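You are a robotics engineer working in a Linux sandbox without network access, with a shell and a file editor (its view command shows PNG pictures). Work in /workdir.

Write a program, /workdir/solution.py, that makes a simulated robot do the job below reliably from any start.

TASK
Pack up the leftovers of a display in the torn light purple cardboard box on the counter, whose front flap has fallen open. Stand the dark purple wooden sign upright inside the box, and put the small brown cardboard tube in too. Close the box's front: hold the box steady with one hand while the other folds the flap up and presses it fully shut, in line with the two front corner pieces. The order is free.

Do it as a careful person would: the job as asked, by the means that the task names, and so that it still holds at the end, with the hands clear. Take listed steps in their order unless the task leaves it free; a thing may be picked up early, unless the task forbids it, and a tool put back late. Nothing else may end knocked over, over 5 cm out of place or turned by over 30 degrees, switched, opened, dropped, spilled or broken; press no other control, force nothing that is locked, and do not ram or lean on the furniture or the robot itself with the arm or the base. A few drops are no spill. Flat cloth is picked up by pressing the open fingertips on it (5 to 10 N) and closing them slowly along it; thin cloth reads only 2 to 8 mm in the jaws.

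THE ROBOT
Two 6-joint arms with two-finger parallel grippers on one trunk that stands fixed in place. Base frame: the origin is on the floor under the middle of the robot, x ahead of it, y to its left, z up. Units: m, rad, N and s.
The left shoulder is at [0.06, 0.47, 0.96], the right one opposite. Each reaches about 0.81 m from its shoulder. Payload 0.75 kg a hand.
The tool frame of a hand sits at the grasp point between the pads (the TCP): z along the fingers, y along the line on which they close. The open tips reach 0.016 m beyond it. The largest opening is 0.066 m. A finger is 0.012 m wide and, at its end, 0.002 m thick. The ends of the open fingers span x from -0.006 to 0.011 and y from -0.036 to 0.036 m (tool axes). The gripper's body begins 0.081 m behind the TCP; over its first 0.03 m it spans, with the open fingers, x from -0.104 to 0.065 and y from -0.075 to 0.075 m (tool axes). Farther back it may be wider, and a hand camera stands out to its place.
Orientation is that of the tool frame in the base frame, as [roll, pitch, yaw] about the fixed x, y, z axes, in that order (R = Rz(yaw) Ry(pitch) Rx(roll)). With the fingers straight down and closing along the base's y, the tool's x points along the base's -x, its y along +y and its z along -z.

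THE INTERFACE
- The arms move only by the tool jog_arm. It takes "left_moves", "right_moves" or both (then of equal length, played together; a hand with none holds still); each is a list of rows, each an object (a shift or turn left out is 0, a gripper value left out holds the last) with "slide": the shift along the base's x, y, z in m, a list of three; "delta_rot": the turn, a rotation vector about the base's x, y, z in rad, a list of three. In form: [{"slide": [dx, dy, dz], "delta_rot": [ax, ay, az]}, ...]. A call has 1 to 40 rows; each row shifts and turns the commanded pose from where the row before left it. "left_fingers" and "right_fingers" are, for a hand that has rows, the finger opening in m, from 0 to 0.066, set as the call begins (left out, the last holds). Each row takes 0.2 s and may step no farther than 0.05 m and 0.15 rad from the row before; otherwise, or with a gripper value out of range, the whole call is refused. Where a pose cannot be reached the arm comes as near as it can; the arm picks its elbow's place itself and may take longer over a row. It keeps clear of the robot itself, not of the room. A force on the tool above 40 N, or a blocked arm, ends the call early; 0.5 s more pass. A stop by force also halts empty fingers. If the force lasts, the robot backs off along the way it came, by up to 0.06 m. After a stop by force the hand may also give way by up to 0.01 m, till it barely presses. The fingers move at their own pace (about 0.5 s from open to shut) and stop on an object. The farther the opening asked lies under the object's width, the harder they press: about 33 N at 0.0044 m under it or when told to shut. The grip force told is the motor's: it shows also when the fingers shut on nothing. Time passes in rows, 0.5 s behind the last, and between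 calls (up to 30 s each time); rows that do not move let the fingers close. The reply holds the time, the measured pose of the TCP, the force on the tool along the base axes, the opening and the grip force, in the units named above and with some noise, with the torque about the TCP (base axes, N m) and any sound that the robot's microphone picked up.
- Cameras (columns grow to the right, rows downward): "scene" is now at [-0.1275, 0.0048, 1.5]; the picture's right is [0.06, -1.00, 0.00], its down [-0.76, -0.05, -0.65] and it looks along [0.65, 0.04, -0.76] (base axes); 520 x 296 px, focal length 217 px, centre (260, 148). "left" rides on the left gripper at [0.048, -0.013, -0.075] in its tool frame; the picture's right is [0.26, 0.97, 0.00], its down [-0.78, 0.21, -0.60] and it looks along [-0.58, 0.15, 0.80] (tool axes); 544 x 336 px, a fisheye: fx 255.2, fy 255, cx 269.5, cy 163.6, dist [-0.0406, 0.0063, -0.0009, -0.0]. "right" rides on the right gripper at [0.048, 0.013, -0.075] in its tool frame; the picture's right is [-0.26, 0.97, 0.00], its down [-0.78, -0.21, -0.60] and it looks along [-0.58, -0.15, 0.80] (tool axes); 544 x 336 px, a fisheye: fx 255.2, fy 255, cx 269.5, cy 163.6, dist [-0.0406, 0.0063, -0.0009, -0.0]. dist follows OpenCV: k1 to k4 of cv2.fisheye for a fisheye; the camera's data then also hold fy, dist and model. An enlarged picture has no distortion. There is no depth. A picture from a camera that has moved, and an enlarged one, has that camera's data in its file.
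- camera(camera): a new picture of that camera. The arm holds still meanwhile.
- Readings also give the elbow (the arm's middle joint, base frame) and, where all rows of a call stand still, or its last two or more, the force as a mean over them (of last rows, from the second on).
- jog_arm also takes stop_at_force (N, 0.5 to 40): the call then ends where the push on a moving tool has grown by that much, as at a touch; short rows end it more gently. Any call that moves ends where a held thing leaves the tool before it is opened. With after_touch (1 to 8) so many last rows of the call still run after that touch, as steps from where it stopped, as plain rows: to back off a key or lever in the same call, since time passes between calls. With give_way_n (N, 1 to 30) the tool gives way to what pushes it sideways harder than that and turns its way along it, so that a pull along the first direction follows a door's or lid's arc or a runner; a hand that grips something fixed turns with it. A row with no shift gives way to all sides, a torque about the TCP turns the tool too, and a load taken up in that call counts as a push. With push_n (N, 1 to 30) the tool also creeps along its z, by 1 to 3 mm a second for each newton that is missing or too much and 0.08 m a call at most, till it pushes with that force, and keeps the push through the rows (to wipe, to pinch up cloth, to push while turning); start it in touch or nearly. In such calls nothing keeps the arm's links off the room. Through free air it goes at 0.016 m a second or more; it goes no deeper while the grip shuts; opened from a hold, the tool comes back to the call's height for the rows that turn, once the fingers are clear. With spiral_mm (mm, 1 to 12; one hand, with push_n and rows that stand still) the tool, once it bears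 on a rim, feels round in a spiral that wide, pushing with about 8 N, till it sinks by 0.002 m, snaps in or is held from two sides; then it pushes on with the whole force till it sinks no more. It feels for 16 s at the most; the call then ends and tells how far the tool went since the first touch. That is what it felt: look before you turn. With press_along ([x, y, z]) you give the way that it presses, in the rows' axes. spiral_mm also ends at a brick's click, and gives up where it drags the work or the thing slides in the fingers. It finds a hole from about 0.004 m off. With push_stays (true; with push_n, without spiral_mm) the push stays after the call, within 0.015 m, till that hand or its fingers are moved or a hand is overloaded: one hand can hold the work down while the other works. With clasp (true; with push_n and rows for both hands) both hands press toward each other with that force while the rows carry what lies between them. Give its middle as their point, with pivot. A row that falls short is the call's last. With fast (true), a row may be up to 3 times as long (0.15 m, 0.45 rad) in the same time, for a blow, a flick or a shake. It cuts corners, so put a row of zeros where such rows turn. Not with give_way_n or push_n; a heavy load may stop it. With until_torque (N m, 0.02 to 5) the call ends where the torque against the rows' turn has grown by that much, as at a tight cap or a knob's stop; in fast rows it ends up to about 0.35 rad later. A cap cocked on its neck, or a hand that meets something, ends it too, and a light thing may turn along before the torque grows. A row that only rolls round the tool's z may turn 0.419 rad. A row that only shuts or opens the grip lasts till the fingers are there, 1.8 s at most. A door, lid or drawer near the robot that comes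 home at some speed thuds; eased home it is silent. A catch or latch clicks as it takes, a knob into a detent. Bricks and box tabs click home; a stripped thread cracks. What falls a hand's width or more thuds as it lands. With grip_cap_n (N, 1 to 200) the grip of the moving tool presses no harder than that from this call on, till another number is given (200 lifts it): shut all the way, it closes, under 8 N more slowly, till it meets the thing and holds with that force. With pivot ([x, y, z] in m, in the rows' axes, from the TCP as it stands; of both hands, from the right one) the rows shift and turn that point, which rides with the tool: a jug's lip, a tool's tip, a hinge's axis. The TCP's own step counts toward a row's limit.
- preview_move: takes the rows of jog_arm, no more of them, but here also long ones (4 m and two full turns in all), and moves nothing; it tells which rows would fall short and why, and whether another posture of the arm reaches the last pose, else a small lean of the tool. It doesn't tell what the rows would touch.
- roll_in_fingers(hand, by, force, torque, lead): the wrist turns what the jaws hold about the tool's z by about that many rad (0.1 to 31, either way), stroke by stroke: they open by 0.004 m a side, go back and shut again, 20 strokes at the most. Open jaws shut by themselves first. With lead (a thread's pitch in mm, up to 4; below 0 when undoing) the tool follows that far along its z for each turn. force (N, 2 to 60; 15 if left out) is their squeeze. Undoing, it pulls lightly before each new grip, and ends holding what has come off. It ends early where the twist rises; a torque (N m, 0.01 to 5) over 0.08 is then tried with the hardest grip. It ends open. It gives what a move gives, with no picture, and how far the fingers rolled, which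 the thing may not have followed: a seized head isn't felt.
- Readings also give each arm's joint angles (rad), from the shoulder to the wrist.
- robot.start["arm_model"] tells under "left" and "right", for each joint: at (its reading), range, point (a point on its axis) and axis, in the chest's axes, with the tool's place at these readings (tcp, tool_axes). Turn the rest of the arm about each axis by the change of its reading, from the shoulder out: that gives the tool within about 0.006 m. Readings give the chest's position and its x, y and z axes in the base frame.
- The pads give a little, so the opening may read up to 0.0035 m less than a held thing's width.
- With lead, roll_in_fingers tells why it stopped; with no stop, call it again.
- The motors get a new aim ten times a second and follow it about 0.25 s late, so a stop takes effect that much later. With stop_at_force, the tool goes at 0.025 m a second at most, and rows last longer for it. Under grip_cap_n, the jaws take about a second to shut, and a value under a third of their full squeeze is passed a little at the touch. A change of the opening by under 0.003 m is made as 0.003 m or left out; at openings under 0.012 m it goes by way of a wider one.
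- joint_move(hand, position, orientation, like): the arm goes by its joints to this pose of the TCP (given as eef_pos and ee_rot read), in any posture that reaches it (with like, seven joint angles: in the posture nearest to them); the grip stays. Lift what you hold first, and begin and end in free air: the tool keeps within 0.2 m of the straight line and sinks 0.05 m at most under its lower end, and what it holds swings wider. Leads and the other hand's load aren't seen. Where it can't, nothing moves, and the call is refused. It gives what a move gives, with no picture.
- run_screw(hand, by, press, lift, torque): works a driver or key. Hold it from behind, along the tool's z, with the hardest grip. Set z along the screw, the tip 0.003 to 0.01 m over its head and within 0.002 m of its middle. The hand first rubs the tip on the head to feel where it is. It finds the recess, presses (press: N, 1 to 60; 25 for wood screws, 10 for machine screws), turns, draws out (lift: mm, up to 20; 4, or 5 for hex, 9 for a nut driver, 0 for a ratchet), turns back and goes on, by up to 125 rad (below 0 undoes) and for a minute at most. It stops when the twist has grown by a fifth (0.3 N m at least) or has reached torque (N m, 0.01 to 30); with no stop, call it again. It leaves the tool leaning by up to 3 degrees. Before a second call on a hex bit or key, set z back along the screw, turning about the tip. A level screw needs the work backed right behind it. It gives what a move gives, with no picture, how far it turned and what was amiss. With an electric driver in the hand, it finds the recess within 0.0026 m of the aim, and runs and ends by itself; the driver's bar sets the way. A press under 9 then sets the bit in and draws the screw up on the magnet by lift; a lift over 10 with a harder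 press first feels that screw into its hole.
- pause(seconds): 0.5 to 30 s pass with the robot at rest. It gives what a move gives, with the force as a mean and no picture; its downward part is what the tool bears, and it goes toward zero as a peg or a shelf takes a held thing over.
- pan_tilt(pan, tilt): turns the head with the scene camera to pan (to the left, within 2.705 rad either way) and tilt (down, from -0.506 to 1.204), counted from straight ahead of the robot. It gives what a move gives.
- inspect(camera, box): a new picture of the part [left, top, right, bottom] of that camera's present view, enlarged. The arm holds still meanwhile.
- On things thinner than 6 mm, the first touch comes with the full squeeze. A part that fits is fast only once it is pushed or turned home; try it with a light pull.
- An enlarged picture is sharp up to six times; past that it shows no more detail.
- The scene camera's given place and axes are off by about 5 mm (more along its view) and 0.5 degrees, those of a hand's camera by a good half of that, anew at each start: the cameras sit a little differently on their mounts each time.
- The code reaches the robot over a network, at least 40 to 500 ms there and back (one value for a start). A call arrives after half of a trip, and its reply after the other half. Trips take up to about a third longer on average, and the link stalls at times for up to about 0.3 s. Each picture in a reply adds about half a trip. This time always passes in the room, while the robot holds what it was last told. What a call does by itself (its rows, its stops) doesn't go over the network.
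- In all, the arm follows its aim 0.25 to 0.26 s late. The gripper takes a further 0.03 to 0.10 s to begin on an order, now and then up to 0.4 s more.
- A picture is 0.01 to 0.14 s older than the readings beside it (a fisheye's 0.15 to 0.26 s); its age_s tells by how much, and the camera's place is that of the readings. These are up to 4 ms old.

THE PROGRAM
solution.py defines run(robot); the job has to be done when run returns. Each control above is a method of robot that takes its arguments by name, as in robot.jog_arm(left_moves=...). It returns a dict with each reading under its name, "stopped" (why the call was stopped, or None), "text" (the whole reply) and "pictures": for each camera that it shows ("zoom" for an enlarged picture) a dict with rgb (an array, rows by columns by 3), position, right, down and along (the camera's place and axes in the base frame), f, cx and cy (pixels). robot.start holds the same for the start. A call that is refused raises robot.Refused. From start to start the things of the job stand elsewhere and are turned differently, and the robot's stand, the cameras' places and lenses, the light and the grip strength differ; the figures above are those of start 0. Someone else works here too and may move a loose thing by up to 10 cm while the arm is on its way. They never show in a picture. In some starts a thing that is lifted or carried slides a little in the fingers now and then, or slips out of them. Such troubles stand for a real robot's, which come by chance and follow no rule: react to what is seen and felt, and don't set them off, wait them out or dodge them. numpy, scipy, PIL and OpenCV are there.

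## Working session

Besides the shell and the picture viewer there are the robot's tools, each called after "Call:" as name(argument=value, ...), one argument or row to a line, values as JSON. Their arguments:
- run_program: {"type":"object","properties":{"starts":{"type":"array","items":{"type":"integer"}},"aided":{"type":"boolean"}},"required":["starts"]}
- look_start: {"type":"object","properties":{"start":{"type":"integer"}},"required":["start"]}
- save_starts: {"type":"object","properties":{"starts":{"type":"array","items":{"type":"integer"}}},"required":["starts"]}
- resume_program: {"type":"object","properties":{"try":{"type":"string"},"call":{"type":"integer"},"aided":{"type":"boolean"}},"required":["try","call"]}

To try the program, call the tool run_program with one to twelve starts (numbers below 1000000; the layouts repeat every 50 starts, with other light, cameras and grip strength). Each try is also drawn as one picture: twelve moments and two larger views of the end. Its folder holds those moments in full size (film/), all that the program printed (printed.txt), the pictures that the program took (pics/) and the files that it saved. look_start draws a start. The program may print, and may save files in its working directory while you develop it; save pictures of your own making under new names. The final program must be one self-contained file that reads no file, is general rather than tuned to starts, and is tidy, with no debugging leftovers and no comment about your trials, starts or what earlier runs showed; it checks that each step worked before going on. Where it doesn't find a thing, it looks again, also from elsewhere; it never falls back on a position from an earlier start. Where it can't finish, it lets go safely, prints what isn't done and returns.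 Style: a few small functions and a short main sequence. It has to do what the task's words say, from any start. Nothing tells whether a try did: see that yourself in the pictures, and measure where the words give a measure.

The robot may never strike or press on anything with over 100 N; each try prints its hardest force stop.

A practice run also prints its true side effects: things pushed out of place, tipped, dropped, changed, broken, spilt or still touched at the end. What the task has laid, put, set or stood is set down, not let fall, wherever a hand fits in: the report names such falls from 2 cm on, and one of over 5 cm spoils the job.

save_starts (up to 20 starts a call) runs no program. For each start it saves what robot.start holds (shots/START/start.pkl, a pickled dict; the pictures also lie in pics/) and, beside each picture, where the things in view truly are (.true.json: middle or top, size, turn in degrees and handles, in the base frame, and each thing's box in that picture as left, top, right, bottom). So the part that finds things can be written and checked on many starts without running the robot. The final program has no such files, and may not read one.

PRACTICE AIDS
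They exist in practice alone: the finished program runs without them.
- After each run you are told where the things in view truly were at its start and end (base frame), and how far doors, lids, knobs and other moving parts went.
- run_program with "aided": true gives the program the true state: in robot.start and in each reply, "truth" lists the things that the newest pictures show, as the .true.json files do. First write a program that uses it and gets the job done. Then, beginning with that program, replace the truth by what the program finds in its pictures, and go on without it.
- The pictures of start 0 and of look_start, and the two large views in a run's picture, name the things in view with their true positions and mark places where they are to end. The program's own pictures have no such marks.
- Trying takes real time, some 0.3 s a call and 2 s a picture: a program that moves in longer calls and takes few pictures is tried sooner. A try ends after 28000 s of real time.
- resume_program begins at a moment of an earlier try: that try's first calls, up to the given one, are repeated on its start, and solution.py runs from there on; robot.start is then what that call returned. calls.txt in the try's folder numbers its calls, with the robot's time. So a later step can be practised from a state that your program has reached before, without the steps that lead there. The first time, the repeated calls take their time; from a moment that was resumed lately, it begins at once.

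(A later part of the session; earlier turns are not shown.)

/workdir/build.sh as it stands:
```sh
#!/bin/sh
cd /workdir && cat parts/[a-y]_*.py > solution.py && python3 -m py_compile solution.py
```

```bash
cd /workdir && cat parts/c_arm.py parts/d_scene.py
```

```text
# ---------------------------------------------------------------- the arms

DOWN = np.diag([-1.0, 1.0, -1.0, 1.0])
OPEN, AJAR = 0.066, 0.05


class Setback(Exception):
    """A step did not go as planned; the scene has to be looked at again."""


def hand_balls(opening):
    """Balls (x, y, z, radius) that fill the hand, in the tool's frame."""
    finger = [(0.003, 0.002, 0.011, 0.005), (0.003, 0.003, 0.002, 0.007)]
    finger += [(0.003 + side * x, y, z, radius) for side in (-1, 1) for x, y, z, radius in (
        (0.006, 0.005, -0.008, 0.006), (0.010, 0.008, -0.02, 0.007), (0.013, 0.011, -0.034, 0.009),
        (0.017, 0.014, -0.05, 0.011), (0.008, 0.014, -0.068, 0.014))]
    balls = [(x, side * (y + opening / 2), z, r) for side in (-1, 1) for x, y, z, r in finger]
    balls += [(x, y, -0.092, 0.017) for x in (-0.012, 0.012) for y in np.linspace(-0.062, 0.062, 8)]
    balls += [(0.052, y, -0.084, 0.014) for y in (-0.013, 0.013)]
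    balls += [(x, 0, -0.122, 0.028) for x in (-0.088, -0.06, -0.03)]
    return np.array(balls + [(0, 0, z, 0.038) for z in (-0.125, -0.16, -0.2)])


class Arm:
    """One arm. Its poses are true ones: the readings, put right by what its camera has seen."""

    def __init__(self, robot, side):
        self.robot, self.side, self.reading = robot, side, robot.start
        self.sign = 1 if side == "left" else -1
        self.shoulder = np.add(robot.start["chest position"], [0.06, self.sign * 0.47, 0])
        self.home = shift(0.27, self.sign * 0.36, 1.13) @ turn(z=-self.sign * 0.95) @ DOWN
        self.offset, self.twist = self.errors_at_home = np.zeros(3), np.eye(4)
        self.mount, self.white, self.trail = np.eye(4), None, []

    @property
    def read_pose(self):
        spin = Rotation.from_euler("xyz", self.reading[self.side + "_ee_rot"]).as_rotvec()
        return shift(*self.reading[self.side + "_eef_pos"]) @ turn(*spin)

    @property
    def pose(self):
        return self.as_true(self.read_pose)

    @property
    def opening(self):
        return self.reading[self.side + "_grip_width"]

    def as_true(self, poses):
        return shift(*self.offset) @ poses @ self.twist

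    def as_read(self, poses):
        return shift(*-self.offset) @ poses @ self.twist.T

    def slack(self, tools):
        """How far the tool poses lie inside the arm's reach and joint ranges, roughly in metres."""
        tools = self.as_read(tools)
        x, y, z = np.moveaxis(tools[..., :3, 3] - 0.2 * tools[..., :3, 2] - self.shoulder, -1, 0)
        span = np.sqrt(x * x + y * y + z * z)
        dip = np.arccos(np.minimum((span * span - 0.0035) / (0.6 * span), 1)) - np.arcsin(z / span)
        wrist = np.swapaxes(turn(z=np.arctan2(y, x)) @ turn(y=dip), -1, -2) @ tools
        bend = np.arccos(np.clip(wrist[..., 0, 2], -1, 1))
        rolls = np.abs([np.arctan2(wrist[..., 0, 1], -wrist[..., 0, 0]), np.arctan2(wrist[..., 1, 2], -wrist[..., 2, 2])])
        return np.min([0.6 - span, span - 0.22, (2.15 - bend) / 5, (bend - 0.25) / 5, (2.85 - rolls.max(0)) / 10], 0)

    def jog(self, steps, fingers=None, **options):
        rows = [{"slide": list(map(float, s[:3])), "delta_rot": list(map(float, s[3:]))} for s in steps]
        if fingers is not None:
            options[self.side + "_fingers"] = fingers
        self.reading = self.robot.jog_arm(**{self.side + "_moves": rows}, **options)
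        DEBUG.jog(self, len(rows))
        if self.reading["stopped"]:
            raise Setback(f"the {self.side} arm was stopped: {self.reading['stopped']}")

    def move(self, step, pace, fingers=None):
        count = min(int(max(norm(step[:3]), norm(step[3:]) / 5) / pace) + 1, 40)
        self.jog([step / count] * count + [np.zeros(6)] * (count == 1), fingers)

    def go(self, *goals, within=0.004, pace=0.02, fingers=None):
        """Go through the goals in straight lines, then make up for what the soft joints fell short by."""
        for start, goal in zip((self.pose,) + goals, goals):
            self.trail.append(self.as_read(start))
            self.move(step_between(start, goal), pace, fingers)
        extra = np.zeros(6)
        for _ in range(5):
            miss = step_between(self.pose, goals[-1])
            DEBUG.log('   miss', miss * 1000)
            if max(norm(miss[:3]), norm(miss[3:]) / 10) < within or norm((extra + miss)[:3]) > 0.04 + 2 * within:
                break
            extra += miss
            self.move(miss, pace)
        if norm(step_between(self.pose, goals[-1])[:3]) > 0.006 + within:
            self.move(-extra, pace)
            raise Setback(f"the {self.side} hand did not get there")

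    def set_fingers(self, opening, **options):
        self.jog(np.zeros((7, 6)), opening, **options)
        return self.opening

    def push(self, way, force, slide=(0, 0, 0), rows=9, **options):
        """Push one way for some rows while sliding along another; tell how far the hand went."""
        start = self.pose[:3, 3]
        self.jog([np.r_[slide, 0, 0, 0] / rows] * rows, push_n=force, press_along=list(map(float, way)), **options)
        return self.pose[:3, 3] - start

    def touch(self, way, force, limit):
        """Creep one way with a light push till something holds the hand up."""
        start = self.pose[:3, 3]
        self.push(way, force)
        while self.push(way, force) @ way > 0.001:
            if (self.pose[:3, 3] - start) @ way > limit:
                raise Setback(f"the {self.side} hand met nothing")

    def look(self):
        """The hand camera's view, placed in the tool's frame; the first one is squared up on the fingertips."""
        view = View(self.robot.inspect(camera=self.side, box=[110, 10, 430, 330])["pictures"]["zoom"], self.white)
        self.reading = self.robot.pause(seconds=0.5)
        view.pose = inv(self.read_pose) @ view.pose
        if self.white is None:
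            self.white = view.white
            self.mount = inv(correction(view, FINGERS, np.eye(4), np.repeat([0.003, 0], 3)))
            DEBUG.log('mount', self.mount[:3, 3] * 1000)
        view.pose = self.mount @ view.pose
        return view

    def sight(self, shape, pose, doubt=(0.012, 0.045), load=None):
        """Put the hand's pose right by a thing whose pose is known, looking past the points of its load."""
        view, doubt = self.look(), np.repeat(doubt, 3)
        if load is not None:
            view.hide(load)
        seen = correction(view, shape, inv(self.pose) @ pose, doubt) @ inv(self.pose) @ pose
        hand = pose @ inv(seen)
        DEBUG.show('sight_' + self.side, view, [(shape, seen)], step_between(self.pose, hand) * [1e3, 1e3, 1e3, 57, 57, 57], prior=inv(self.pose) @ pose)
        if view.share(shape, seen) < 0.7 * shape.least_share or norm(step_between(self.pose, hand) / doubt) > 4:
            raise Setback(f"the {shape.name} is not where it was")
        self.offset = hand[:3, 3] - self.read_pose[:3, 3]
        self.twist = put(inv(self.read_pose) @ hand, 0, 0, 0)


# ---------------------------------------------------------------- the scene

FLOOR, SHUT = 0.004, np.radians(88)


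def within_walls(box, points, margin=0.0):
    return np.all(abs(carry(inv(box), points) - [0.074, 0, 0.08]) < np.add([0.074, 0.12, 0.085], margin), -1)


class Scene:
    """Where the things are, as seen from the head or, failing that, from the hands."""

    def __init__(self, robot, arms):
        self.robot, self.arms, self.poses = robot, arms, {}
        self.flap_angle, self.tube_spot, self.depth_error = 0.0, None, 0.0
        self.wide = self.overview = None
        robot.pan_tilt(pan=0, tilt=0.9)

    @property
    def outline(self):
        return box_with_flap(self.flap_angle)

    def zoom(self, pose, radius):
        middle = self.wide.pixels(pose[None, :3, 3])[0]
        half = np.array([1.75, 1]) * self.wide.focal * radius / norm(pose[:3, 3] - self.wide.pose[:3, 3])
        corners = np.clip([middle - half, middle + half], 0, self.wide.rgb.shape[1::-1])
        picture = self.robot.inspect(camera="scene", box=[int(c) for c in corners.flat])["pictures"]["zoom"]
        view = View(picture, self.wide.white)
        view.pose = shift(*self.depth_error * self.wide.pose[:3, 2]) @ view.pose
        return view

    def close_up(self, shape, pose):
        return self.zoom(pose @ shift(*shape.points.mean(0)), 0.055 + np.ptp(shape.points, axis=0).max() / 2)

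    def confirm(self, shape, pose, span=(0.015, 0.015, 0.3)):
        """The thing's pose if a close look finds it about the pose given, else None."""
        view = self.close_up(shape, pose)
        pose = search(view, shape, pose, span)
        DEBUG.show('confirm', view, [(shape, pose)], pose[:3, 3] * 1000, round(np.degrees(np.arctan2(pose[1, 0], pose[0, 0]))))
        return pose if view.share(shape, pose) > shape.least_share else None

    def views(self):
        yield self.overview
        for arm in self.arms:
            view = arm.look()
            view.pose = arm.pose @ view.pose
            yield view

    def find(self, shape, rests, span, views, possible=lambda view, poses: True):
        """Look for the thing in each of its resting poses, within span (x, y, yaw), and note where it is."""
        self.poses.pop(shape, None)
        for view in views:
            for rest in rests:
                guess = search(view, shape, rest, span, lambda poses: possible(view, poses))
                DEBUG.log('guess', shape.name, guess[:3, 3] * 1000, round(view.share(shape, guess), 2))
                pose = self.confirm(shape, guess) if view.share(shape, guess) > shape.least_share / 2 else None
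                if pose is None and view.share(shape, guess) > shape.least_share + 0.1:
                    pose = guess
                if pose is not None:
                    self.poses[shape] = pose
                    return pose

    def find_box(self):
        self.wide = self.wide or View(self.robot.camera(camera="scene")["pictures"]["scene"])
        self.overview = self.zoom(shift(0.4, -0.03, 0.9), 0.29)
        box = self.find(BOX, [shift(0.38, -0.05, COUNTER)], (0.18, 0.25, 0.7), self.views())
        if box is None:
            raise Setback("the box was not found")
        self.poses[FLAP] = box @ hinge(self.flap_angle)
        if self.tube_spot is not None:
            self.poses[TUBE] = box @ self.tube_spot
        return box

    def strayed(self, shape):
        """How far the thing is from where it was; not a number if it is hidden or nowhere near."""
        seen = self.confirm(shape, self.poses[shape], (0.05, 0.05, 0.4))
        DEBUG.log('strayed', shape.name, None if seen is None else round(1000 * norm(carry(seen - self.poses[shape], shape.points), axis=1).mean()))
        return np.nan if seen is None else norm(carry(seen - self.poses[shape], shape.points), axis=1).mean()

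    def follow_box(self):
        """Whether the box has been moved; if so it is found anew."""
        moved = not self.strayed(BOX) < 0.008
        if moved:
            self.find_box()
        return moved

    def measure_flap(self, view, box):
        angles = np.radians(np.arange(0, 95.0))
        self.flap_angle = angles[np.argmax(view.match(FLAP, box @ hinge(angles), 2)[0])]
        DEBUG.show('flap', view, [(FLAP, box @ hinge(self.flap_angle))], round(np.degrees(self.flap_angle)))
        return self.flap_angle

    def in_the_open(self, view, poses):
        """Whether the poses lie clear of the box and of all that it hides in this view."""
        rays = np.linspace(poses[:, :3, 3], view.pose[:3, 3], 40)
        return ~within_walls(self.poses[BOX], rays, 0.008).any(0)

    def find_tube(self, box):
        """The tube stands or lies on the counter, or else shows in the brown box by its dark bore."""
        packed = self.confirm(BORE, box @ shift(0.09, -0.03, FLOOR + 0.027), (0.035, 0.05, 0))
        if packed is None:
            self.find(TUBE, shift(0.4, -0.2, COUNTER) @ TUBE_RESTS, (0.2, 0.35, np.pi), self.views(), self.in_the_open)
        else:
            self.poses[TUBE], self.tube_spot = packed, inv(box) @ packed

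    def calibrate(self):
        """Put the head camera's depth and the hands' poses right by the box, which stands on the counter."""
        box = self.find_box()
        view = self.close_up(BOX, box)
        view.pose = inv(box) @ view.pose
        height = correction(view, self.outline, np.eye(4), np.array([0.012, 0.008, 0.012, 0, 0, 0.02]))[2, 3]
        self.depth_error -= height / self.wide.pose[2, 2]
        box = self.find_box()
        for arm in self.arms:
            with suppress(Setback):
                arm.sight(self.outline, box, (0.01, 0.06))
            arm.errors_at_home = arm.offset, arm.twist

    def survey(self):
        if not self.depth_error:
            self.calibrate()
        box = self.find_box()
        self.poses[FLAP] = box @ hinge(self.measure_flap(self.close_up(BOX, box), box))
        self.find(CASH_BOX, [shift(0.6, -0.38, COUNTER)], (0.15, 0.15, 0.2), [self.overview])
        self.find(SIGN, shift(0.38, 0.05, COUNTER) @ SIGN_RESTS, (0.2, 0.45, np.pi), self.views())
        if self.tube_spot is None:
            self.find_tube(box)

    def in_place(self, shape):
        """Whether the flap is shut, or the sign or the tube stands inside the box."""
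        if shape not in self.poses:
            return False
        if shape is FLAP:
            return self.flap_angle > SHUT - 0.1
        pose = self.poses[shape]
        return pose[2, 2] > 0.9 and within_walls(self.poses[BOX], pose[None, :3, 3])[0]

    def obstacles(self, without=None):
        points = np.vstack([carry(pose, shape.surface()) for shape, pose in self.poses.items() if shape is not without])
        return cKDTree(points[points[:, 2] > COUNTER + 0.003], compact_nodes=False, balanced_tree=False)
```

```bash
cd /workdir && cat parts/e_plan.py
```

```text
# ---------------------------------------------------------------- planning

CHOICES = 50000
PORCH, FLAP_REACH, SPARE = -0.07, 0.036, 0.008


def any_of(low, high):
    return random.uniform(low, high, CHOICES)


def either(one, other):
    return random.choice([one, other], CHOICES)


def gap(obstacles, points, radius=0.0):
    return (obstacles.query(points, eps=0.1, distance_upper_bound=0.06)[0] - radius).min(-1)


def hand_gap(obstacles, tools, opening):
    balls = hand_balls(opening)
    centres = carry(tools, balls[:, :3])
    return np.minimum(gap(obstacles, centres, balls[:, 3]), (centres[..., 2] - balls[:, 3]).min(-1) - COUNTER + 0.005)


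def risk(margin, scale=0.005):
    return np.exp(np.minimum(-margin / scale, 20))


def above(tools):
    """The tool poses raised clear of everything on the counter."""
    return put(tools, z=np.maximum(tools[..., 2, 3], COUNTER + 0.19))


def way_in(box, start, spot, lift):
    """A thing's way to its spot: up, round the corner piece and, for a spot in the box, in over the flap."""
    lifted, over = inv(box) @ start, shift(z=lift) @ spot
    upending = 1 - lifted[2, :3] @ spot[2, :3]
    lifted[2, 3] = max(lifted[2, 3], spot[2, 3] + 0.025 + 0.07 * upending)
    porch = put(over, x=PORCH, y=0 if spot[0, 3] > 0 else None)
    stops = [lifted, put(lifted, x=min(lifted[0, 3], PORCH)), porch, over, spot]
    return np.array([start] + [box @ stop for stop in stops])


def way_out(porch, over):
    """The open hand's way back: higher than it came, so that its fingertips clear what it has set down."""
    over, porch = shift(z=0.03) @ [over, porch]
    return over, porch, above(porch)


def plan_carry(scene, arm, shape, start, grips, spots, lifts, dislike):
    """Of the choices of a grip and a spot in the box, the one with the most room: (risk, grip, the tool's way)."""
    box, obstacles = scene.poses[BOX], scene.obstacles(without=shape)
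    ends = np.array([start @ grips, box @ spots @ grips])
    first = dislike + risk(arm.slack(shift(z=0.05) @ ends), 0.012).sum(0)
    kept = np.argsort(first)[:3000]
    first[kept] += risk(hand_gap(obstacles, ends[:, kept], AJAR)).sum(0)
    first[kept] += risk(gap(obstacles, carry(box @ spots[kept], shape.points), SPARE))
    plans = []
    for i in kept[np.argsort(first[kept])[:80]]:
        tools = way_in(box, start, spots[i], lifts[i]) @ grips[i]
        near = tools[0] @ shift(z=-0.065)
        stops = [arm.pose, above(near), near, *tools, *way_out(*tools[3:5]), arm.home]
        path = along(stops, 6).reshape(3, -1, 4, 4)
        load = carry(along(tools[1:]) @ inv(grips[i]), shape.points)
        gaps = np.r_[hand_gap(obstacles, path, AJAR).min(1), gap(obstacles, load, SPARE).min()]
        plans.append((dislike[i] + risk(gaps).sum() + risk(arm.slack(path).min(1), 0.012).sum(), grips[i], tools))
        DEBUG.plan(len(plans), plans[-1], gaps, arm.slack(path).min(1), spots[i], shape, arm)
    return min(plans, key=lambda plan: plan[0])


def tube_choices(pose):
    """Grips on the tube and spots to stand it at the back of the box, the farther right the better."""
    if pose[2, 2] > 0.5:
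        tilt, around = any_of(0.3, 0.9), turn(z=any_of(-np.pi, np.pi))
    else:
        tilt, around = any_of(0.8, 1.0), shift(x=-0.003) @ turn(x=either(0, np.pi))
    height, across = any_of(0.002, 0.012), any_of(-0.06, -0.01)
    grips = around @ shift(z=height) @ turn(y=-tilt) @ DOWN @ shift(x=-0.003)
    spots = shift(any_of(0.11, 0.12), across, FLOOR + 0.027) @ turn(z=any_of(-np.pi, np.pi))
    sideways = (spots @ grips)[:, 0, 2] < 0.7 * np.sin(tilt)
    dislike = 0.3 * tilt ** 2 + 8 * (across + 0.06) + 20 * (height - 0.002) + 99 * sideways
    return grips, spots, 0.035 + 0.05 * tilt, dislike


def fallen_tube_choices():
    """Grips from above on a tube that lies awkwardly, and open spots to lay it where it can be taken by its end."""
    grips = shift(x=-0.005) @ turn(x=either(0, np.pi)) @ turn(y=-any_of(1.0, 2.1)) @ DOWN @ shift(x=-0.003)
    spin = either(0, np.pi) + any_of(1.8, 2.2)
    spots = shift(any_of(-0.06, -0.03), any_of(-0.3, -0.26)) @ turn(z=spin) @ TUBE_RESTS[1]
    return grips, spots, any_of(0.03, 0.08), np.full(CHOICES, 2.0)


def pinch(tilt):
    """A hand that leans in the plane of what it pinches, either way round."""
    return turn(y=tilt) @ turn(z=either(0, np.pi)) @ DOWN


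def sign_choices():
    """Grips on the top of the sign's board, tilted in its plane, and spots for it in the box."""
    tilt, height = any_of(-1, 1), any_of(0.105, 0.127)
    grips = shift(0.02 * tilt, 0, height) @ pinch(tilt)
    spin = np.pi / 2 * (either(-1, 1) + any_of(-1, 1) ** 3)
    spots = shift(any_of(0.06, 0.1), any_of(-0.04, 0.07), FLOOR) @ turn(z=spin)
    behind_flap = carry(spots, SIGN.points[SIGN.points[:, 2] == 0])[..., 0].min(1) - FLAP_REACH
    dislike = 0.1 * tilt ** 2 + 0.5 * np.cos(spin) ** 4 + 20 * (height - 0.105) + risk(behind_flap)
    return grips, spots, any_of(0.05, 0.06), dislike


def fallen_sign_choices(pose):
    """Grips on the foot of a sign that lies flat, and open spots to set it on its side edge or else to lay it."""
    up, tilt, side = np.sign(pose[2, 1]), any_of(-1, 1), either(-1, 1)
    grips = turn(x=-up * np.pi / 2) @ shift(0.025 * tilt, -up * 0.0035, 0.02) @ pinch(tilt)
    rests = np.take(SIGN_RESTS, np.select([tilt < -0.6, tilt > 0.6], [1, 2], 3 if up > 0 else 4), 0)
    spots = shift(any_of(-0.05, 0), side * any_of(0.26, 0.34)) @ turn(z=any_of(-np.pi, np.pi)) @ rests
    return grips, spots, any_of(0.04, 0.06), 3 * (abs(tilt) <= 0.6) + 99 * (side * spots[:, 1, 2] < 0.9)


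def choices_for(shape, pose):
    """The sets of grips, spots, lifts and dislikes that suit the way the thing stands or lies."""
    if shape is SIGN:
        return [sign_choices() if abs(pose[2, 1]) < 0.5 else fallen_sign_choices(pose)]
    return [tube_choices(pose)] + ([] if pose[2, 2] > 0.5 else [fallen_tube_choices()])


def prod(arm, lean, opening):
    """The tool's pose that points its lower fingertip at the origin, leaning back from the vertical."""
    return turn(y=-lean) @ turn(z=-arm.sign * np.pi / 2) @ DOWN @ shift(-0.004, arm.sign * (opening / 2 + 0.002), -0.014)


def plan_fold(scene, holder, pusher):
    """(risk, the holder's pinch on a side wall, the pusher's poses at the hinge with shut and with open fingers)."""
    box, obstacles, side = scene.poses[BOX], scene.obstacles(), holder.sign
    front, back = np.array(RIM[4:2:-1] if side > 0 else RIM[1:3])
    share, tilt, across, spin = any_of(0.2, 0.6), any_of(0.1, 0.8), any_of(-0.02, 0.04), any_of(-0.2, 0.6)
    rim = front + share[:, None] * (back - front)
    holds = box @ shift(*rim.T) @ shift(z=-0.018) @ turn(z=(back - front)[1] / 0.147) @ turn(y=-tilt) @ DOWN
    stances = shift(y=side * across) @ turn(z=side * spin)
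    blunt, flat = stances @ prod(pusher, 0.75, 0), stances @ prod(pusher, 0.96, OPEN)
    ends = np.array([box @ shift(-0.05, 0, 0.03) @ blunt, box @ shift(0, 0, 0.045) @ flat])
    risks = risk(holder.slack(above(holds)), 0.012) + risk(pusher.slack(ends).min(0), 0.012) + spin ** 2 - 3 * across
    kept = np.argsort(risks)[:1500]
    risks[kept] += risk(hand_gap(obstacles, holds[kept], 0.04)) + risk(hand_gap(obstacles, ends[1, kept], OPEN))
    mine, others = hand_balls(OPEN)[-26:], hand_balls(0)[-26:]
    apart = carry(ends[1, kept], mine[:, :3])[:, None] - carry(holds[kept], others[:, :3])[:, :, None]
    room = (norm(apart, axis=-1) - mine[:, 3] - others[:, 3:]).min((1, 2))
    risks[kept] += risk(room - 0.015, 0.01)
    best = kept[np.argmin(risks[kept])]
    DEBUG.log('fold plan', holder.side, round(risks[best], 2), np.array([share[best], tilt[best], across[best], spin[best], room[np.argmin(risks[kept])]]) * 100)
    return risks[best], holds[best], blunt[best], flat[best]
```

```bash
cd /workdir && cat parts/f_steps.py; cat parts/y_debug.py
```

```text
# ---------------------------------------------------------------- packing

UP = np.array([0.0, 0.0, 1.0])
CLOSE = (0.005, 0.02)
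GRASPS = {TUBE: (0.0245, 10), SIGN: (0.0075, 200)}  # width in the jaws, squeeze


def holds(arm, shape):
    return abs(arm.opening - GRASPS[shape][0]) < 0.004


def take(scene, arm, shape, grip):
    pose, tool = scene.poses[shape], scene.poses[shape] @ grip
    arm.go(above(tool @ shift(z=-0.065)), tool @ shift(z=-0.065), within=0.008, fingers=OPEN)
    arm.sight(shape, pose)
    if scene.strayed(shape) > 0.012:
        raise Setback(f"the {shape.name} has been moved")
    arm.go(tool @ shift(z=-0.04), fingers=AJAR)
    arm.sight(shape, pose, CLOSE)
    arm.go(tool @ shift(z=-0.03), tool, within=0.003, pace=0.01)
    DEBUG.truth(arm)
    arm.set_fingers(0, grip_cap_n=GRASPS[shape][1])
    DEBUG.truth(arm)
    if not holds(arm, shape):
        raise Setback(f"the grip missed the {shape.name}")


def present_grip(scene, arm, shape, grip):
    """The grip as it is now: the sign, which has to land upright, is checked for having slid."""
    if not holds(arm, shape):
        raise Setback(f"the {shape.name} slipped out")
    if shape is not SIGN:
        return grip
    view = scene.close_up(SIGN, arm.pose @ inv(grip))
    view.pose = inv(arm.pose) @ view.pose
    held = correction(view, SIGN, inv(grip), np.array([0.011, 0.005, 0.011, 0.03, 0.12, 0.035])) @ inv(grip)
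    DEBUG.show('held', view, [(SIGN, held)], step_between(np.eye(4), held @ grip) * [1e3, 1e3, 1e3, 57, 57, 57], prior=inv(grip))
    return inv(held) if view.share(SIGN, held) > SIGN.least_share else grip


def carry_in(scene, arm, shape, grip, choices):
    """Carry the held thing into the box and stand it on the floor; give the hand's way back out."""
    def way():
        return plan_carry(scene, arm, shape, arm.pose @ inv(grip), np.tile(grip, (CHOICES, 1, 1)), *choices[1:])[2]

    arm.go(shift(z=0.025) @ arm.pose, within=0.01, pace=0.01)
    scene.follow_box()
    DEBUG.trouble('lifted', scene, arm, shape)
    for _ in range(3):
        arm.go(*way()[2:4], within=0.008)
        if not scene.follow_box():
            break
    with suppress(Setback):
        arm.sight(scene.outline, scene.poses[BOX], (0.008, 0.04), carry(inv(grip), shape.points))
    DEBUG.truth(arm)
    grip = present_grip(scene, arm, shape, grip)
    porch, over, spot = way()[3:] @ inv(grip)
    DEBUG.trouble('porch', scene, arm, shape)
    arm.go(porch @ grip, over @ grip)
    DEBUG.trouble('over', scene, arm, shape)
    grip = present_grip(scene, arm, shape, grip)
    arm.go(shift(z=-0.01) @ over @ grip, pace=0.01)
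    DEBUG.truth(arm)
    arm.touch(-UP, 2, 0.1)
    DEBUG.log('touched at', step_between(spot @ grip, arm.pose) * 1000)
    if (arm.pose @ inv(grip) - spot)[2, 3] > 0.02:
        raise Setback(f"the {shape.name} did not reach the floor")
    return way_out(porch @ grip, over @ grip)


def pack(scene, shape):
    start = scene.poses[shape]
    plans = [(*plan_carry(scene, arm, shape, start, *choices), arm, choices)
             for choices in choices_for(shape, start) for arm in scene.arms]
    least_risk, grip, _, arm, choices = min(plans, key=lambda plan: plan[0])
    if least_risk > 15:
        raise Setback(f"there is no safe way to move the {shape.name}")
    take(scene, arm, shape, grip)
    arm.trail.clear()
    try:
        over, *onward = carry_in(scene, arm, shape, grip, choices)
    except Setback:
        if holds(arm, shape):
            for pose in arm.trail[:0:-1]:
                arm.go(arm.as_true(pose), within=0.008)
            arm.touch(-UP, 3, 0.06)
        raise
    arm.set_fingers(AJAR)
    arm.go(over, within=0.008, pace=0.01)
    arm.go(*onward, arm.home, within=0.02)


# ---------------------------------------------------------------- shutting the flap

def hold_box(scene, arm, hold):
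    """Pinch the top of a side wall and lean on it lightly."""
    box = scene.poses[BOX]
    arm.go(shift(*box[:3, :2] @ [-0.12, -arm.sign * 0.05]) @ above(hold), within=0.01, fingers=OPEN)
    arm.sight(scene.outline, box)
    arm.go(above(hold), fingers=0.04)
    if scene.follow_box():
        raise Setback("the box has been moved")
    arm.go(hold, within=0.002, pace=0.01)
    if not 0.001 < arm.set_fingers(0, grip_cap_n=25) < 0.006:
        raise Setback("the grip missed the box")
    arm.push(-UP, 9, push_stays=True)


def raise_edge(arm, box, tip):
    """Slide the fingertips along the counter up to the flap's edge and lift it off the counter."""
    inward = box[:3, 0]
    arm.go(box @ shift(-0.085, 0, 0.06) @ tip, box @ shift(-0.074, 0, 0.01) @ tip, fingers=0)
    arm.touch(-UP, 1.5, 0.03)
    DEBUG.tip('landed', arm, box, tip)
    arm.offset = arm.offset - ((arm.pose @ inv(tip))[2, 3] - COUNTER) * UP
    for _ in range(9):
        gone = arm.push(-UP, 1, 0.004 * inward, rows=2) @ inward
        place = (inv(box) @ arm.pose @ inv(tip))[0, 3]
        if place > -0.064 or (place > -0.069 and gone < 0.0015):
            break
    DEBUG.tip('slid', arm, box, tip)
    for _ in range(10):
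        if (arm.pose @ inv(tip))[2, 3] < COUNTER + 0.027:
            arm.push(inward, 2, 0.009 * UP, rows=3)
    DEBUG.tip('risen', arm, box, tip)
    arm.go(shift(*0.01 * UP - 0.02 * inward) @ arm.pose, within=0.006)


def shut_flap(scene):
    box = scene.poses[BOX]
    plans = {pair: plan_fold(scene, *pair) for pair in (scene.arms, scene.arms[::-1])}
    holder, pusher = min(plans, key=lambda pair: plans[pair][0])
    _, hold, blunt, flat = plans[holder, pusher]

    def arc(angle, radius):
        return box @ shift(-radius * np.cos(angle), 0, radius * np.sin(angle)) @ flat

    hold_box(scene, holder, hold)
    lookout = box @ shift(-0.09, pusher.sign * 0.1, 0.06) @ flat
    pusher.go(above(lookout), lookout, within=0.01, fingers=OPEN)
    pusher.sight(scene.outline, box)
    if scene.flap_angle < 0.45:
        raise_edge(pusher, box, blunt)
    pusher.go(arc(0.4, 0.09), within=0.01)
    pusher.go(arc(0.12, 0.075), within=0.003, fingers=OPEN)
    DEBUG.tip('down', pusher, box, flat)
    if scene.flap_angle < 0.3 and scene.measure_flap(pusher.look(), inv(pusher.pose) @ box) < 0.3:
        raise Setback("the flap did not come up")
    for angle in (0.25, 0.6, 0.9, 1.2):
        pusher.go(arc(angle, 0.042), within=0.02, pace=0.005)
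    pusher.touch(box[:3, 0], 1.5, 0.03)
    DEBUG.tip('touched', pusher, box, flat)
    pusher.push(box[:3, 0], 4)
    DEBUG.tip('pressed', pusher, box, flat)
    pusher.go(arc(0.5, 0.09), above(arc(0.5, 0.1)), pusher.home, within=0.02)
    holder.set_fingers(0.04)
    holder.go(above(hold), holder.home, within=0.02)


# ---------------------------------------------------------------- the job

def withdraw(arm):
    """Let go and bring the hand home, out of the head camera's way."""
    if arm.opening < 0.035:
        arm.set_fingers(arm.opening + 0.025)
    if arm.pose[2, 3] < COUNTER + 0.2:
        arm.go(put(arm.pose @ shift(z=-0.03), z=COUNTER + 0.22), arm.home, within=0.02)
    arm.offset, arm.twist = arm.errors_at_home
    arm.go(arm.home, within=0.02, fingers=OPEN)


def attempt(robot, action, *arguments):
    """Whether the action went through without a setback."""
    try:
        action(*arguments)
    except (Setback, robot.Refused) as setback:
        print("Setback:", setback)
        DEBUG.log('SETBACK', setback)
        return False
    return True


def take_stock(robot, scene):
    """Bring both hands clear and see where everything is."""
    for _ in range(3):
        clear = [attempt(robot, withdraw, arm) for arm in scene.arms]
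        if all(clear) and attempt(robot, scene.survey):
            DEBUG.truth(scene.arms[0])
            return
    scene.poses.clear()


def see_through(robot, scene, shape, step, *arguments):
    """Do the step till a fresh look shows the thing in its place; tell whether it is."""
    for _ in range(6):
        if scene.in_place(shape):
            return True
        DEBUG.step(scene, shape)
        if shape in scene.poses:
            attempt(robot, step, scene, *arguments)
        take_stock(robot, scene)
    return scene.in_place(shape)


def run(robot):
    scene = Scene(robot, (Arm(robot, "left"), Arm(robot, "right")))
    take_stock(robot, scene)
    tube_left_out = not see_through(robot, scene, TUBE, pack, TUBE) and TUBE in scene.poses
    if see_through(robot, scene, SIGN, pack, SIGN) and not tube_left_out:
        see_through(robot, scene, FLAP, shut_flap)
    for shape, state in (TUBE, "in the box"), (SIGN, "standing in the box"), (FLAP, "shut"):
        if not scene.in_place(shape):
            print(f"Not done: the {shape.name} is not seen {state}")

import pickle, time
np.set_printoptions(precision=1, suppress=True, linewidth=200)
class DEBUG:
    n = 0
    on = True
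    @staticmethod
    def log(*a):
        if DEBUG.on:
            with open('log.txt', 'a') as f: print(*a, file=f)
    @staticmethod
    def jog(arm, rows):
        r = arm.reading
        extra = [l for l in r['text'].split('\n') if not l.startswith(('left_', 'chest', 'head', 'right_', 'time')) and 'joints allow' not in l]
        DEBUG.log(f"{r['time']:6.1f}", arm.side[0], rows, 'at', arm.pose[:3, 3] * 1000 - [0, 0, 860], 'F', r[arm.side + '_ft_force'], 'w', arm.opening, r[arm.side + '_grip_force'], *extra)
    @staticmethod
    def show(name, view, items, *note, prior=None):
        if not DEBUG.on: return
        DEBUG.n += 1
        im = view.rgb[..., ::-1].copy()
        for shape, pose in items:
            for c, f in shape.faces:
                P = carry(pose, np.array(f, float))
                if np.cross(P[1] - P[0], P[2] - P[1]) @ (P[0] - view.pose[:3, 3]) < 0 and (carry(np.linalg.inv(view.pose), P)[:, 2] > 0.01).all() and (shape.name != 'tube' or len(f) > 4):
                    cv2.polylines(im, [(view.pixels(P) * 16).astype(np.int32)], True, (0, 255, 0), 1, cv2.LINE_AA, 4)
        cv2.putText(im, f'{DEBUG.n} {name}', (3, 14), 0, 0.5, (0, 0, 255))
        cv2.imwrite(f'dbg_{DEBUG.n:03d}_{name}.png', im)
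        pickle.dump(dict(rgb=view.rgb, f=view.focal, centre=view.centre, pose=view.pose, white=view.white, prior=prior, items=[(s.name, p) for s, p in items]), open(f'dbg_{DEBUG.n:03d}_{name}.pkl', 'wb'))
        DEBUG.log('PIC', DEBUG.n, name, [(s.name, round(view.share(s, p), 2), round(float(view.match(s, p[None], 1.5)[1][0]), 2)) for s, p in items], *note)
    last = {}
    @staticmethod
    def state(arm):
        now = {t['name'][-4:]: t.get('now') if 'now' in t else (t.get('top') or t.get('centre'), t.get('yaw'), t.get('tilt', '')) for t in arm.reading.get('truth', []) if any(n in t['name'] for n in ('torn', 'desk sign', 'core')) and not ('box' == t['name'][-3:] and 'top' not in t)}
        new = {k: v for k, v in now.items() if DEBUG.last.get(k) != v}
        DEBUG.last.update(now)
        return new
    @staticmethod
    def truth(arm):
        new = DEBUG.state(arm)
        if new: DEBUG.log('   TRUTH', new)
    @staticmethod
    def tip(name, arm, box, tip):
        DEBUG.log('TIP', name, (inv(box) @ arm.pose @ inv(tip))[:3, 3] * 1000, {k: v for k, v in DEBUG.state(arm).items() if k in (' box', 'flap')})
    @staticmethod
    def plan(n, plan, gaps, slack, spot, shape, arm):
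        if n == 1 or plan[0] < DEBUG.best[0]: DEBUG.best = (round(plan[0], 2), np.minimum(gaps * 1000, 99).astype(int), (slack * 1000).astype(int), (spot[:2, 3] * 1000).astype(int), int(np.degrees(np.arccos(abs(plan[1][2, 2])))))
        if n == 80: DEBUG.log('PLAN', shape.name, arm.side, *DEBUG.best)
    import os, re, json
    try: todo = json.load(open('/workdir/tools/troubles.json')).get(re.findall(r'start(\d+)', os.getcwd())[-1], [])
    except Exception as e: todo = []; open('cwd.txt', 'w').write(os.getcwd() + repr(e))
    @staticmethod
    def step(scene, shape):
        DEBUG.log('STEP', shape.name)
        DEBUG.trouble('begin', scene, None, shape)
    @staticmethod
    def trouble(where, scene, arm, shape):
        if not DEBUG.todo or DEBUG.todo[0][:2] != [shape.name, where]: return
        what, *a = DEBUG.todo.pop(0)[2:]
        DEBUG.log('TROUBLE', what, a)
        if what == 'drop':
            arm.jog([[0.0, 0.012, 0, 0, 0, 0]] * 2, arm.opening + 0.012)
            arm.jog([[0.0, 0, 0.01, 0, 0, 0]] * 4)
            raise Setback('test drop')
        if what == 'fail': raise Setback('test setback')
        for s in {'thing': [shape], 'box': [BOX, FLAP] + [TUBE] * (scene.tube_spot is not None)}[what]:
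            scene.poses[s] = shift(*a) @ scene.poses[s]
```

```bash
cd /workdir && sed -i 's/side \* spots\[:, 1, 2\] < 0.9)/side * spots[:, 1, 2] < 0.97)/' parts/e_plan.py && grep -n "0.97" parts/e_plan.py && ./build.sh && cat tools/lying.py && cat tools/sum.py && cat tools/lg.sh && time python3 tools/lying.py "[(3,-0.08,0.1,3),(3,-0.08,0.1,4),(11,-0.02,0.25,3),(11,-0.02,0.25,4)]"; rm -f cwd.txt
```

```text
117:    return grips, spots, any_of(0.04, 0.06), 3 * (abs(tilt) <= 0.6) + 99 * (side * spots[:, 1, 2] < 0.97)
exec(open('/workdir/tools/lib.py').read())
from multiprocessing import Pool
def setup(n):
    Rb,t=layout(n)
    Rb.pan_tilt=lambda **k:0
    arms=Arm(Rb,'left'),Arm(Rb,'right')
    for a in arms:
        a.reading=dict(a.reading); a.reading[a.side+'_eef_pos']=a.home[:3,3]; a.reading[a.side+'_ee_rot']=Rotation.from_matrix(a.home[:3,:3]).as_euler('xyz')
    sc=Scene(Rb,arms); box=t['box']
    sc.poses={BOX:box,FLAP:box@hinge(0),SIGN:t['sign']}
    if 'cash' in t: sc.poses[CASH_BOX]=t['cash']
    return sc,arms,box
def one(a):
    n,x,y,rest,yaw=a
    sc,arms,box=setup(n)
    shape,R=(TUBE,TUBE_RESTS[1]) if rest=='t' else (SIGN,SIGN_RESTS[rest])
    if shape is SIGN: sc.poses[TUBE]=box@shift(.113,-.05,.031)
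    st=box@shift(x,y)@turn(z=yaw-np.arctan2(R[1,2],R[0,2]))@R
    return min(plan_carry(sc,arm,shape,st,*c)[0] for c in choices_for(shape,st) for arm in arms if arm.sign*y>-.15)
if __name__=='__main__':
    P=Pool(2)
    for c in eval(sys.argv[1]):
        print(c,*['%.1f'%r if r<30 else '-' for r in P.map(one,[(*c,yaw) for yaw in np.radians(np.arange(0,180 if c[3]=='t' else 360,30))])],flush=True)
import sys,glob,re
for a in sys.argv[1:]:
  for f in sorted(glob.glob(f'/workdir/runs/{a}*/log.txt')):
    L=open(f).read().split('\n');o={}
    def add(k,v): o.setdefault(k,[]).append(v)
    ev=[]
    for l in L:
        m=re.match(r"PIC \d+ (\w+) \[\('([\w ]+)', ([-\d.]+), ([-\d.]+)\)\] ?(.*)",l)
        if m:
            k=m[1][0]+'.'+m[2][0]
            if m[1]=='flap': add('flap',m[5])
            elif not(k=='c.t' and float(m[3])<.5) and k!='c.c': add(k,float(m[3]))
        if l.startswith('SETBACK'): ev.append(l[8:110])
        if 'heard' in l and 'thud' not in l: ev.append(l.split()[0]+l.split('heard:')[1][:12])
        if l.startswith('touched at'): add('dz',re.findall(r'-?[\d.]+',l)[2])
        if l.startswith('TIP landed'): add('dz',re.findall(r'-?[\d.]+',l)[2])
        if l.startswith('strayed'): add('st',l.split()[2][:2])
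        if l.startswith('TIP pressed'): add('px',re.findall(r'-?[\d.]+',l)[0])
    print(f.split('/')[3][9:],' '.join(f"{k}={min(v) if '.' in k else ','.join(v)}" for k,v in o.items()),ev)
#!/bin/sh
# compact log: no moves
grep -v -e miss\  -e '^ *[0-9.]* [lr] [0-9]* at .*[0-9]$' /workdir/runs/$1*/log.txt | tr -s ' ' | sed "s/[(),']//g" | cut -c1-${2:-150}
(3, -0.08, 0.1, 3) 2.4 5.3 0.3 0.1 0.0 0.0 0.0 0.2 2.3 0.0 3.2 4.0
(3, -0.08, 0.1, 4) 2.4 4.6 0.3 0.1 0.0 0.0 0.0 0.1 0.0 0.0 3.3 5.1
(11, -0.02, 0.25, 3) 0.0 0.5 2.2 0.2 0.0 0.0 0.0 0.8 0.1 3.7 3.9 0.2
(11, -0.02, 0.25, 4) 0.0 0.4 2.6 0.2 0.0 0.0 0.0 1.5 0.1 3.5 4.0 0.1
real	0m23.003s
user	0m39.972s
sys	0m1.219s
```

```bash
cd /workdir && echo '{"11":[["sign","porch","drop"]],"3":[["sign","porch","drop"]],"7":[["tube","lifted","drop"]],"13":[["tube","porch","drop"],["sign","porch","drop"]]}' > tools/troubles.json && ./build.sh
```

```text
(no output)
```

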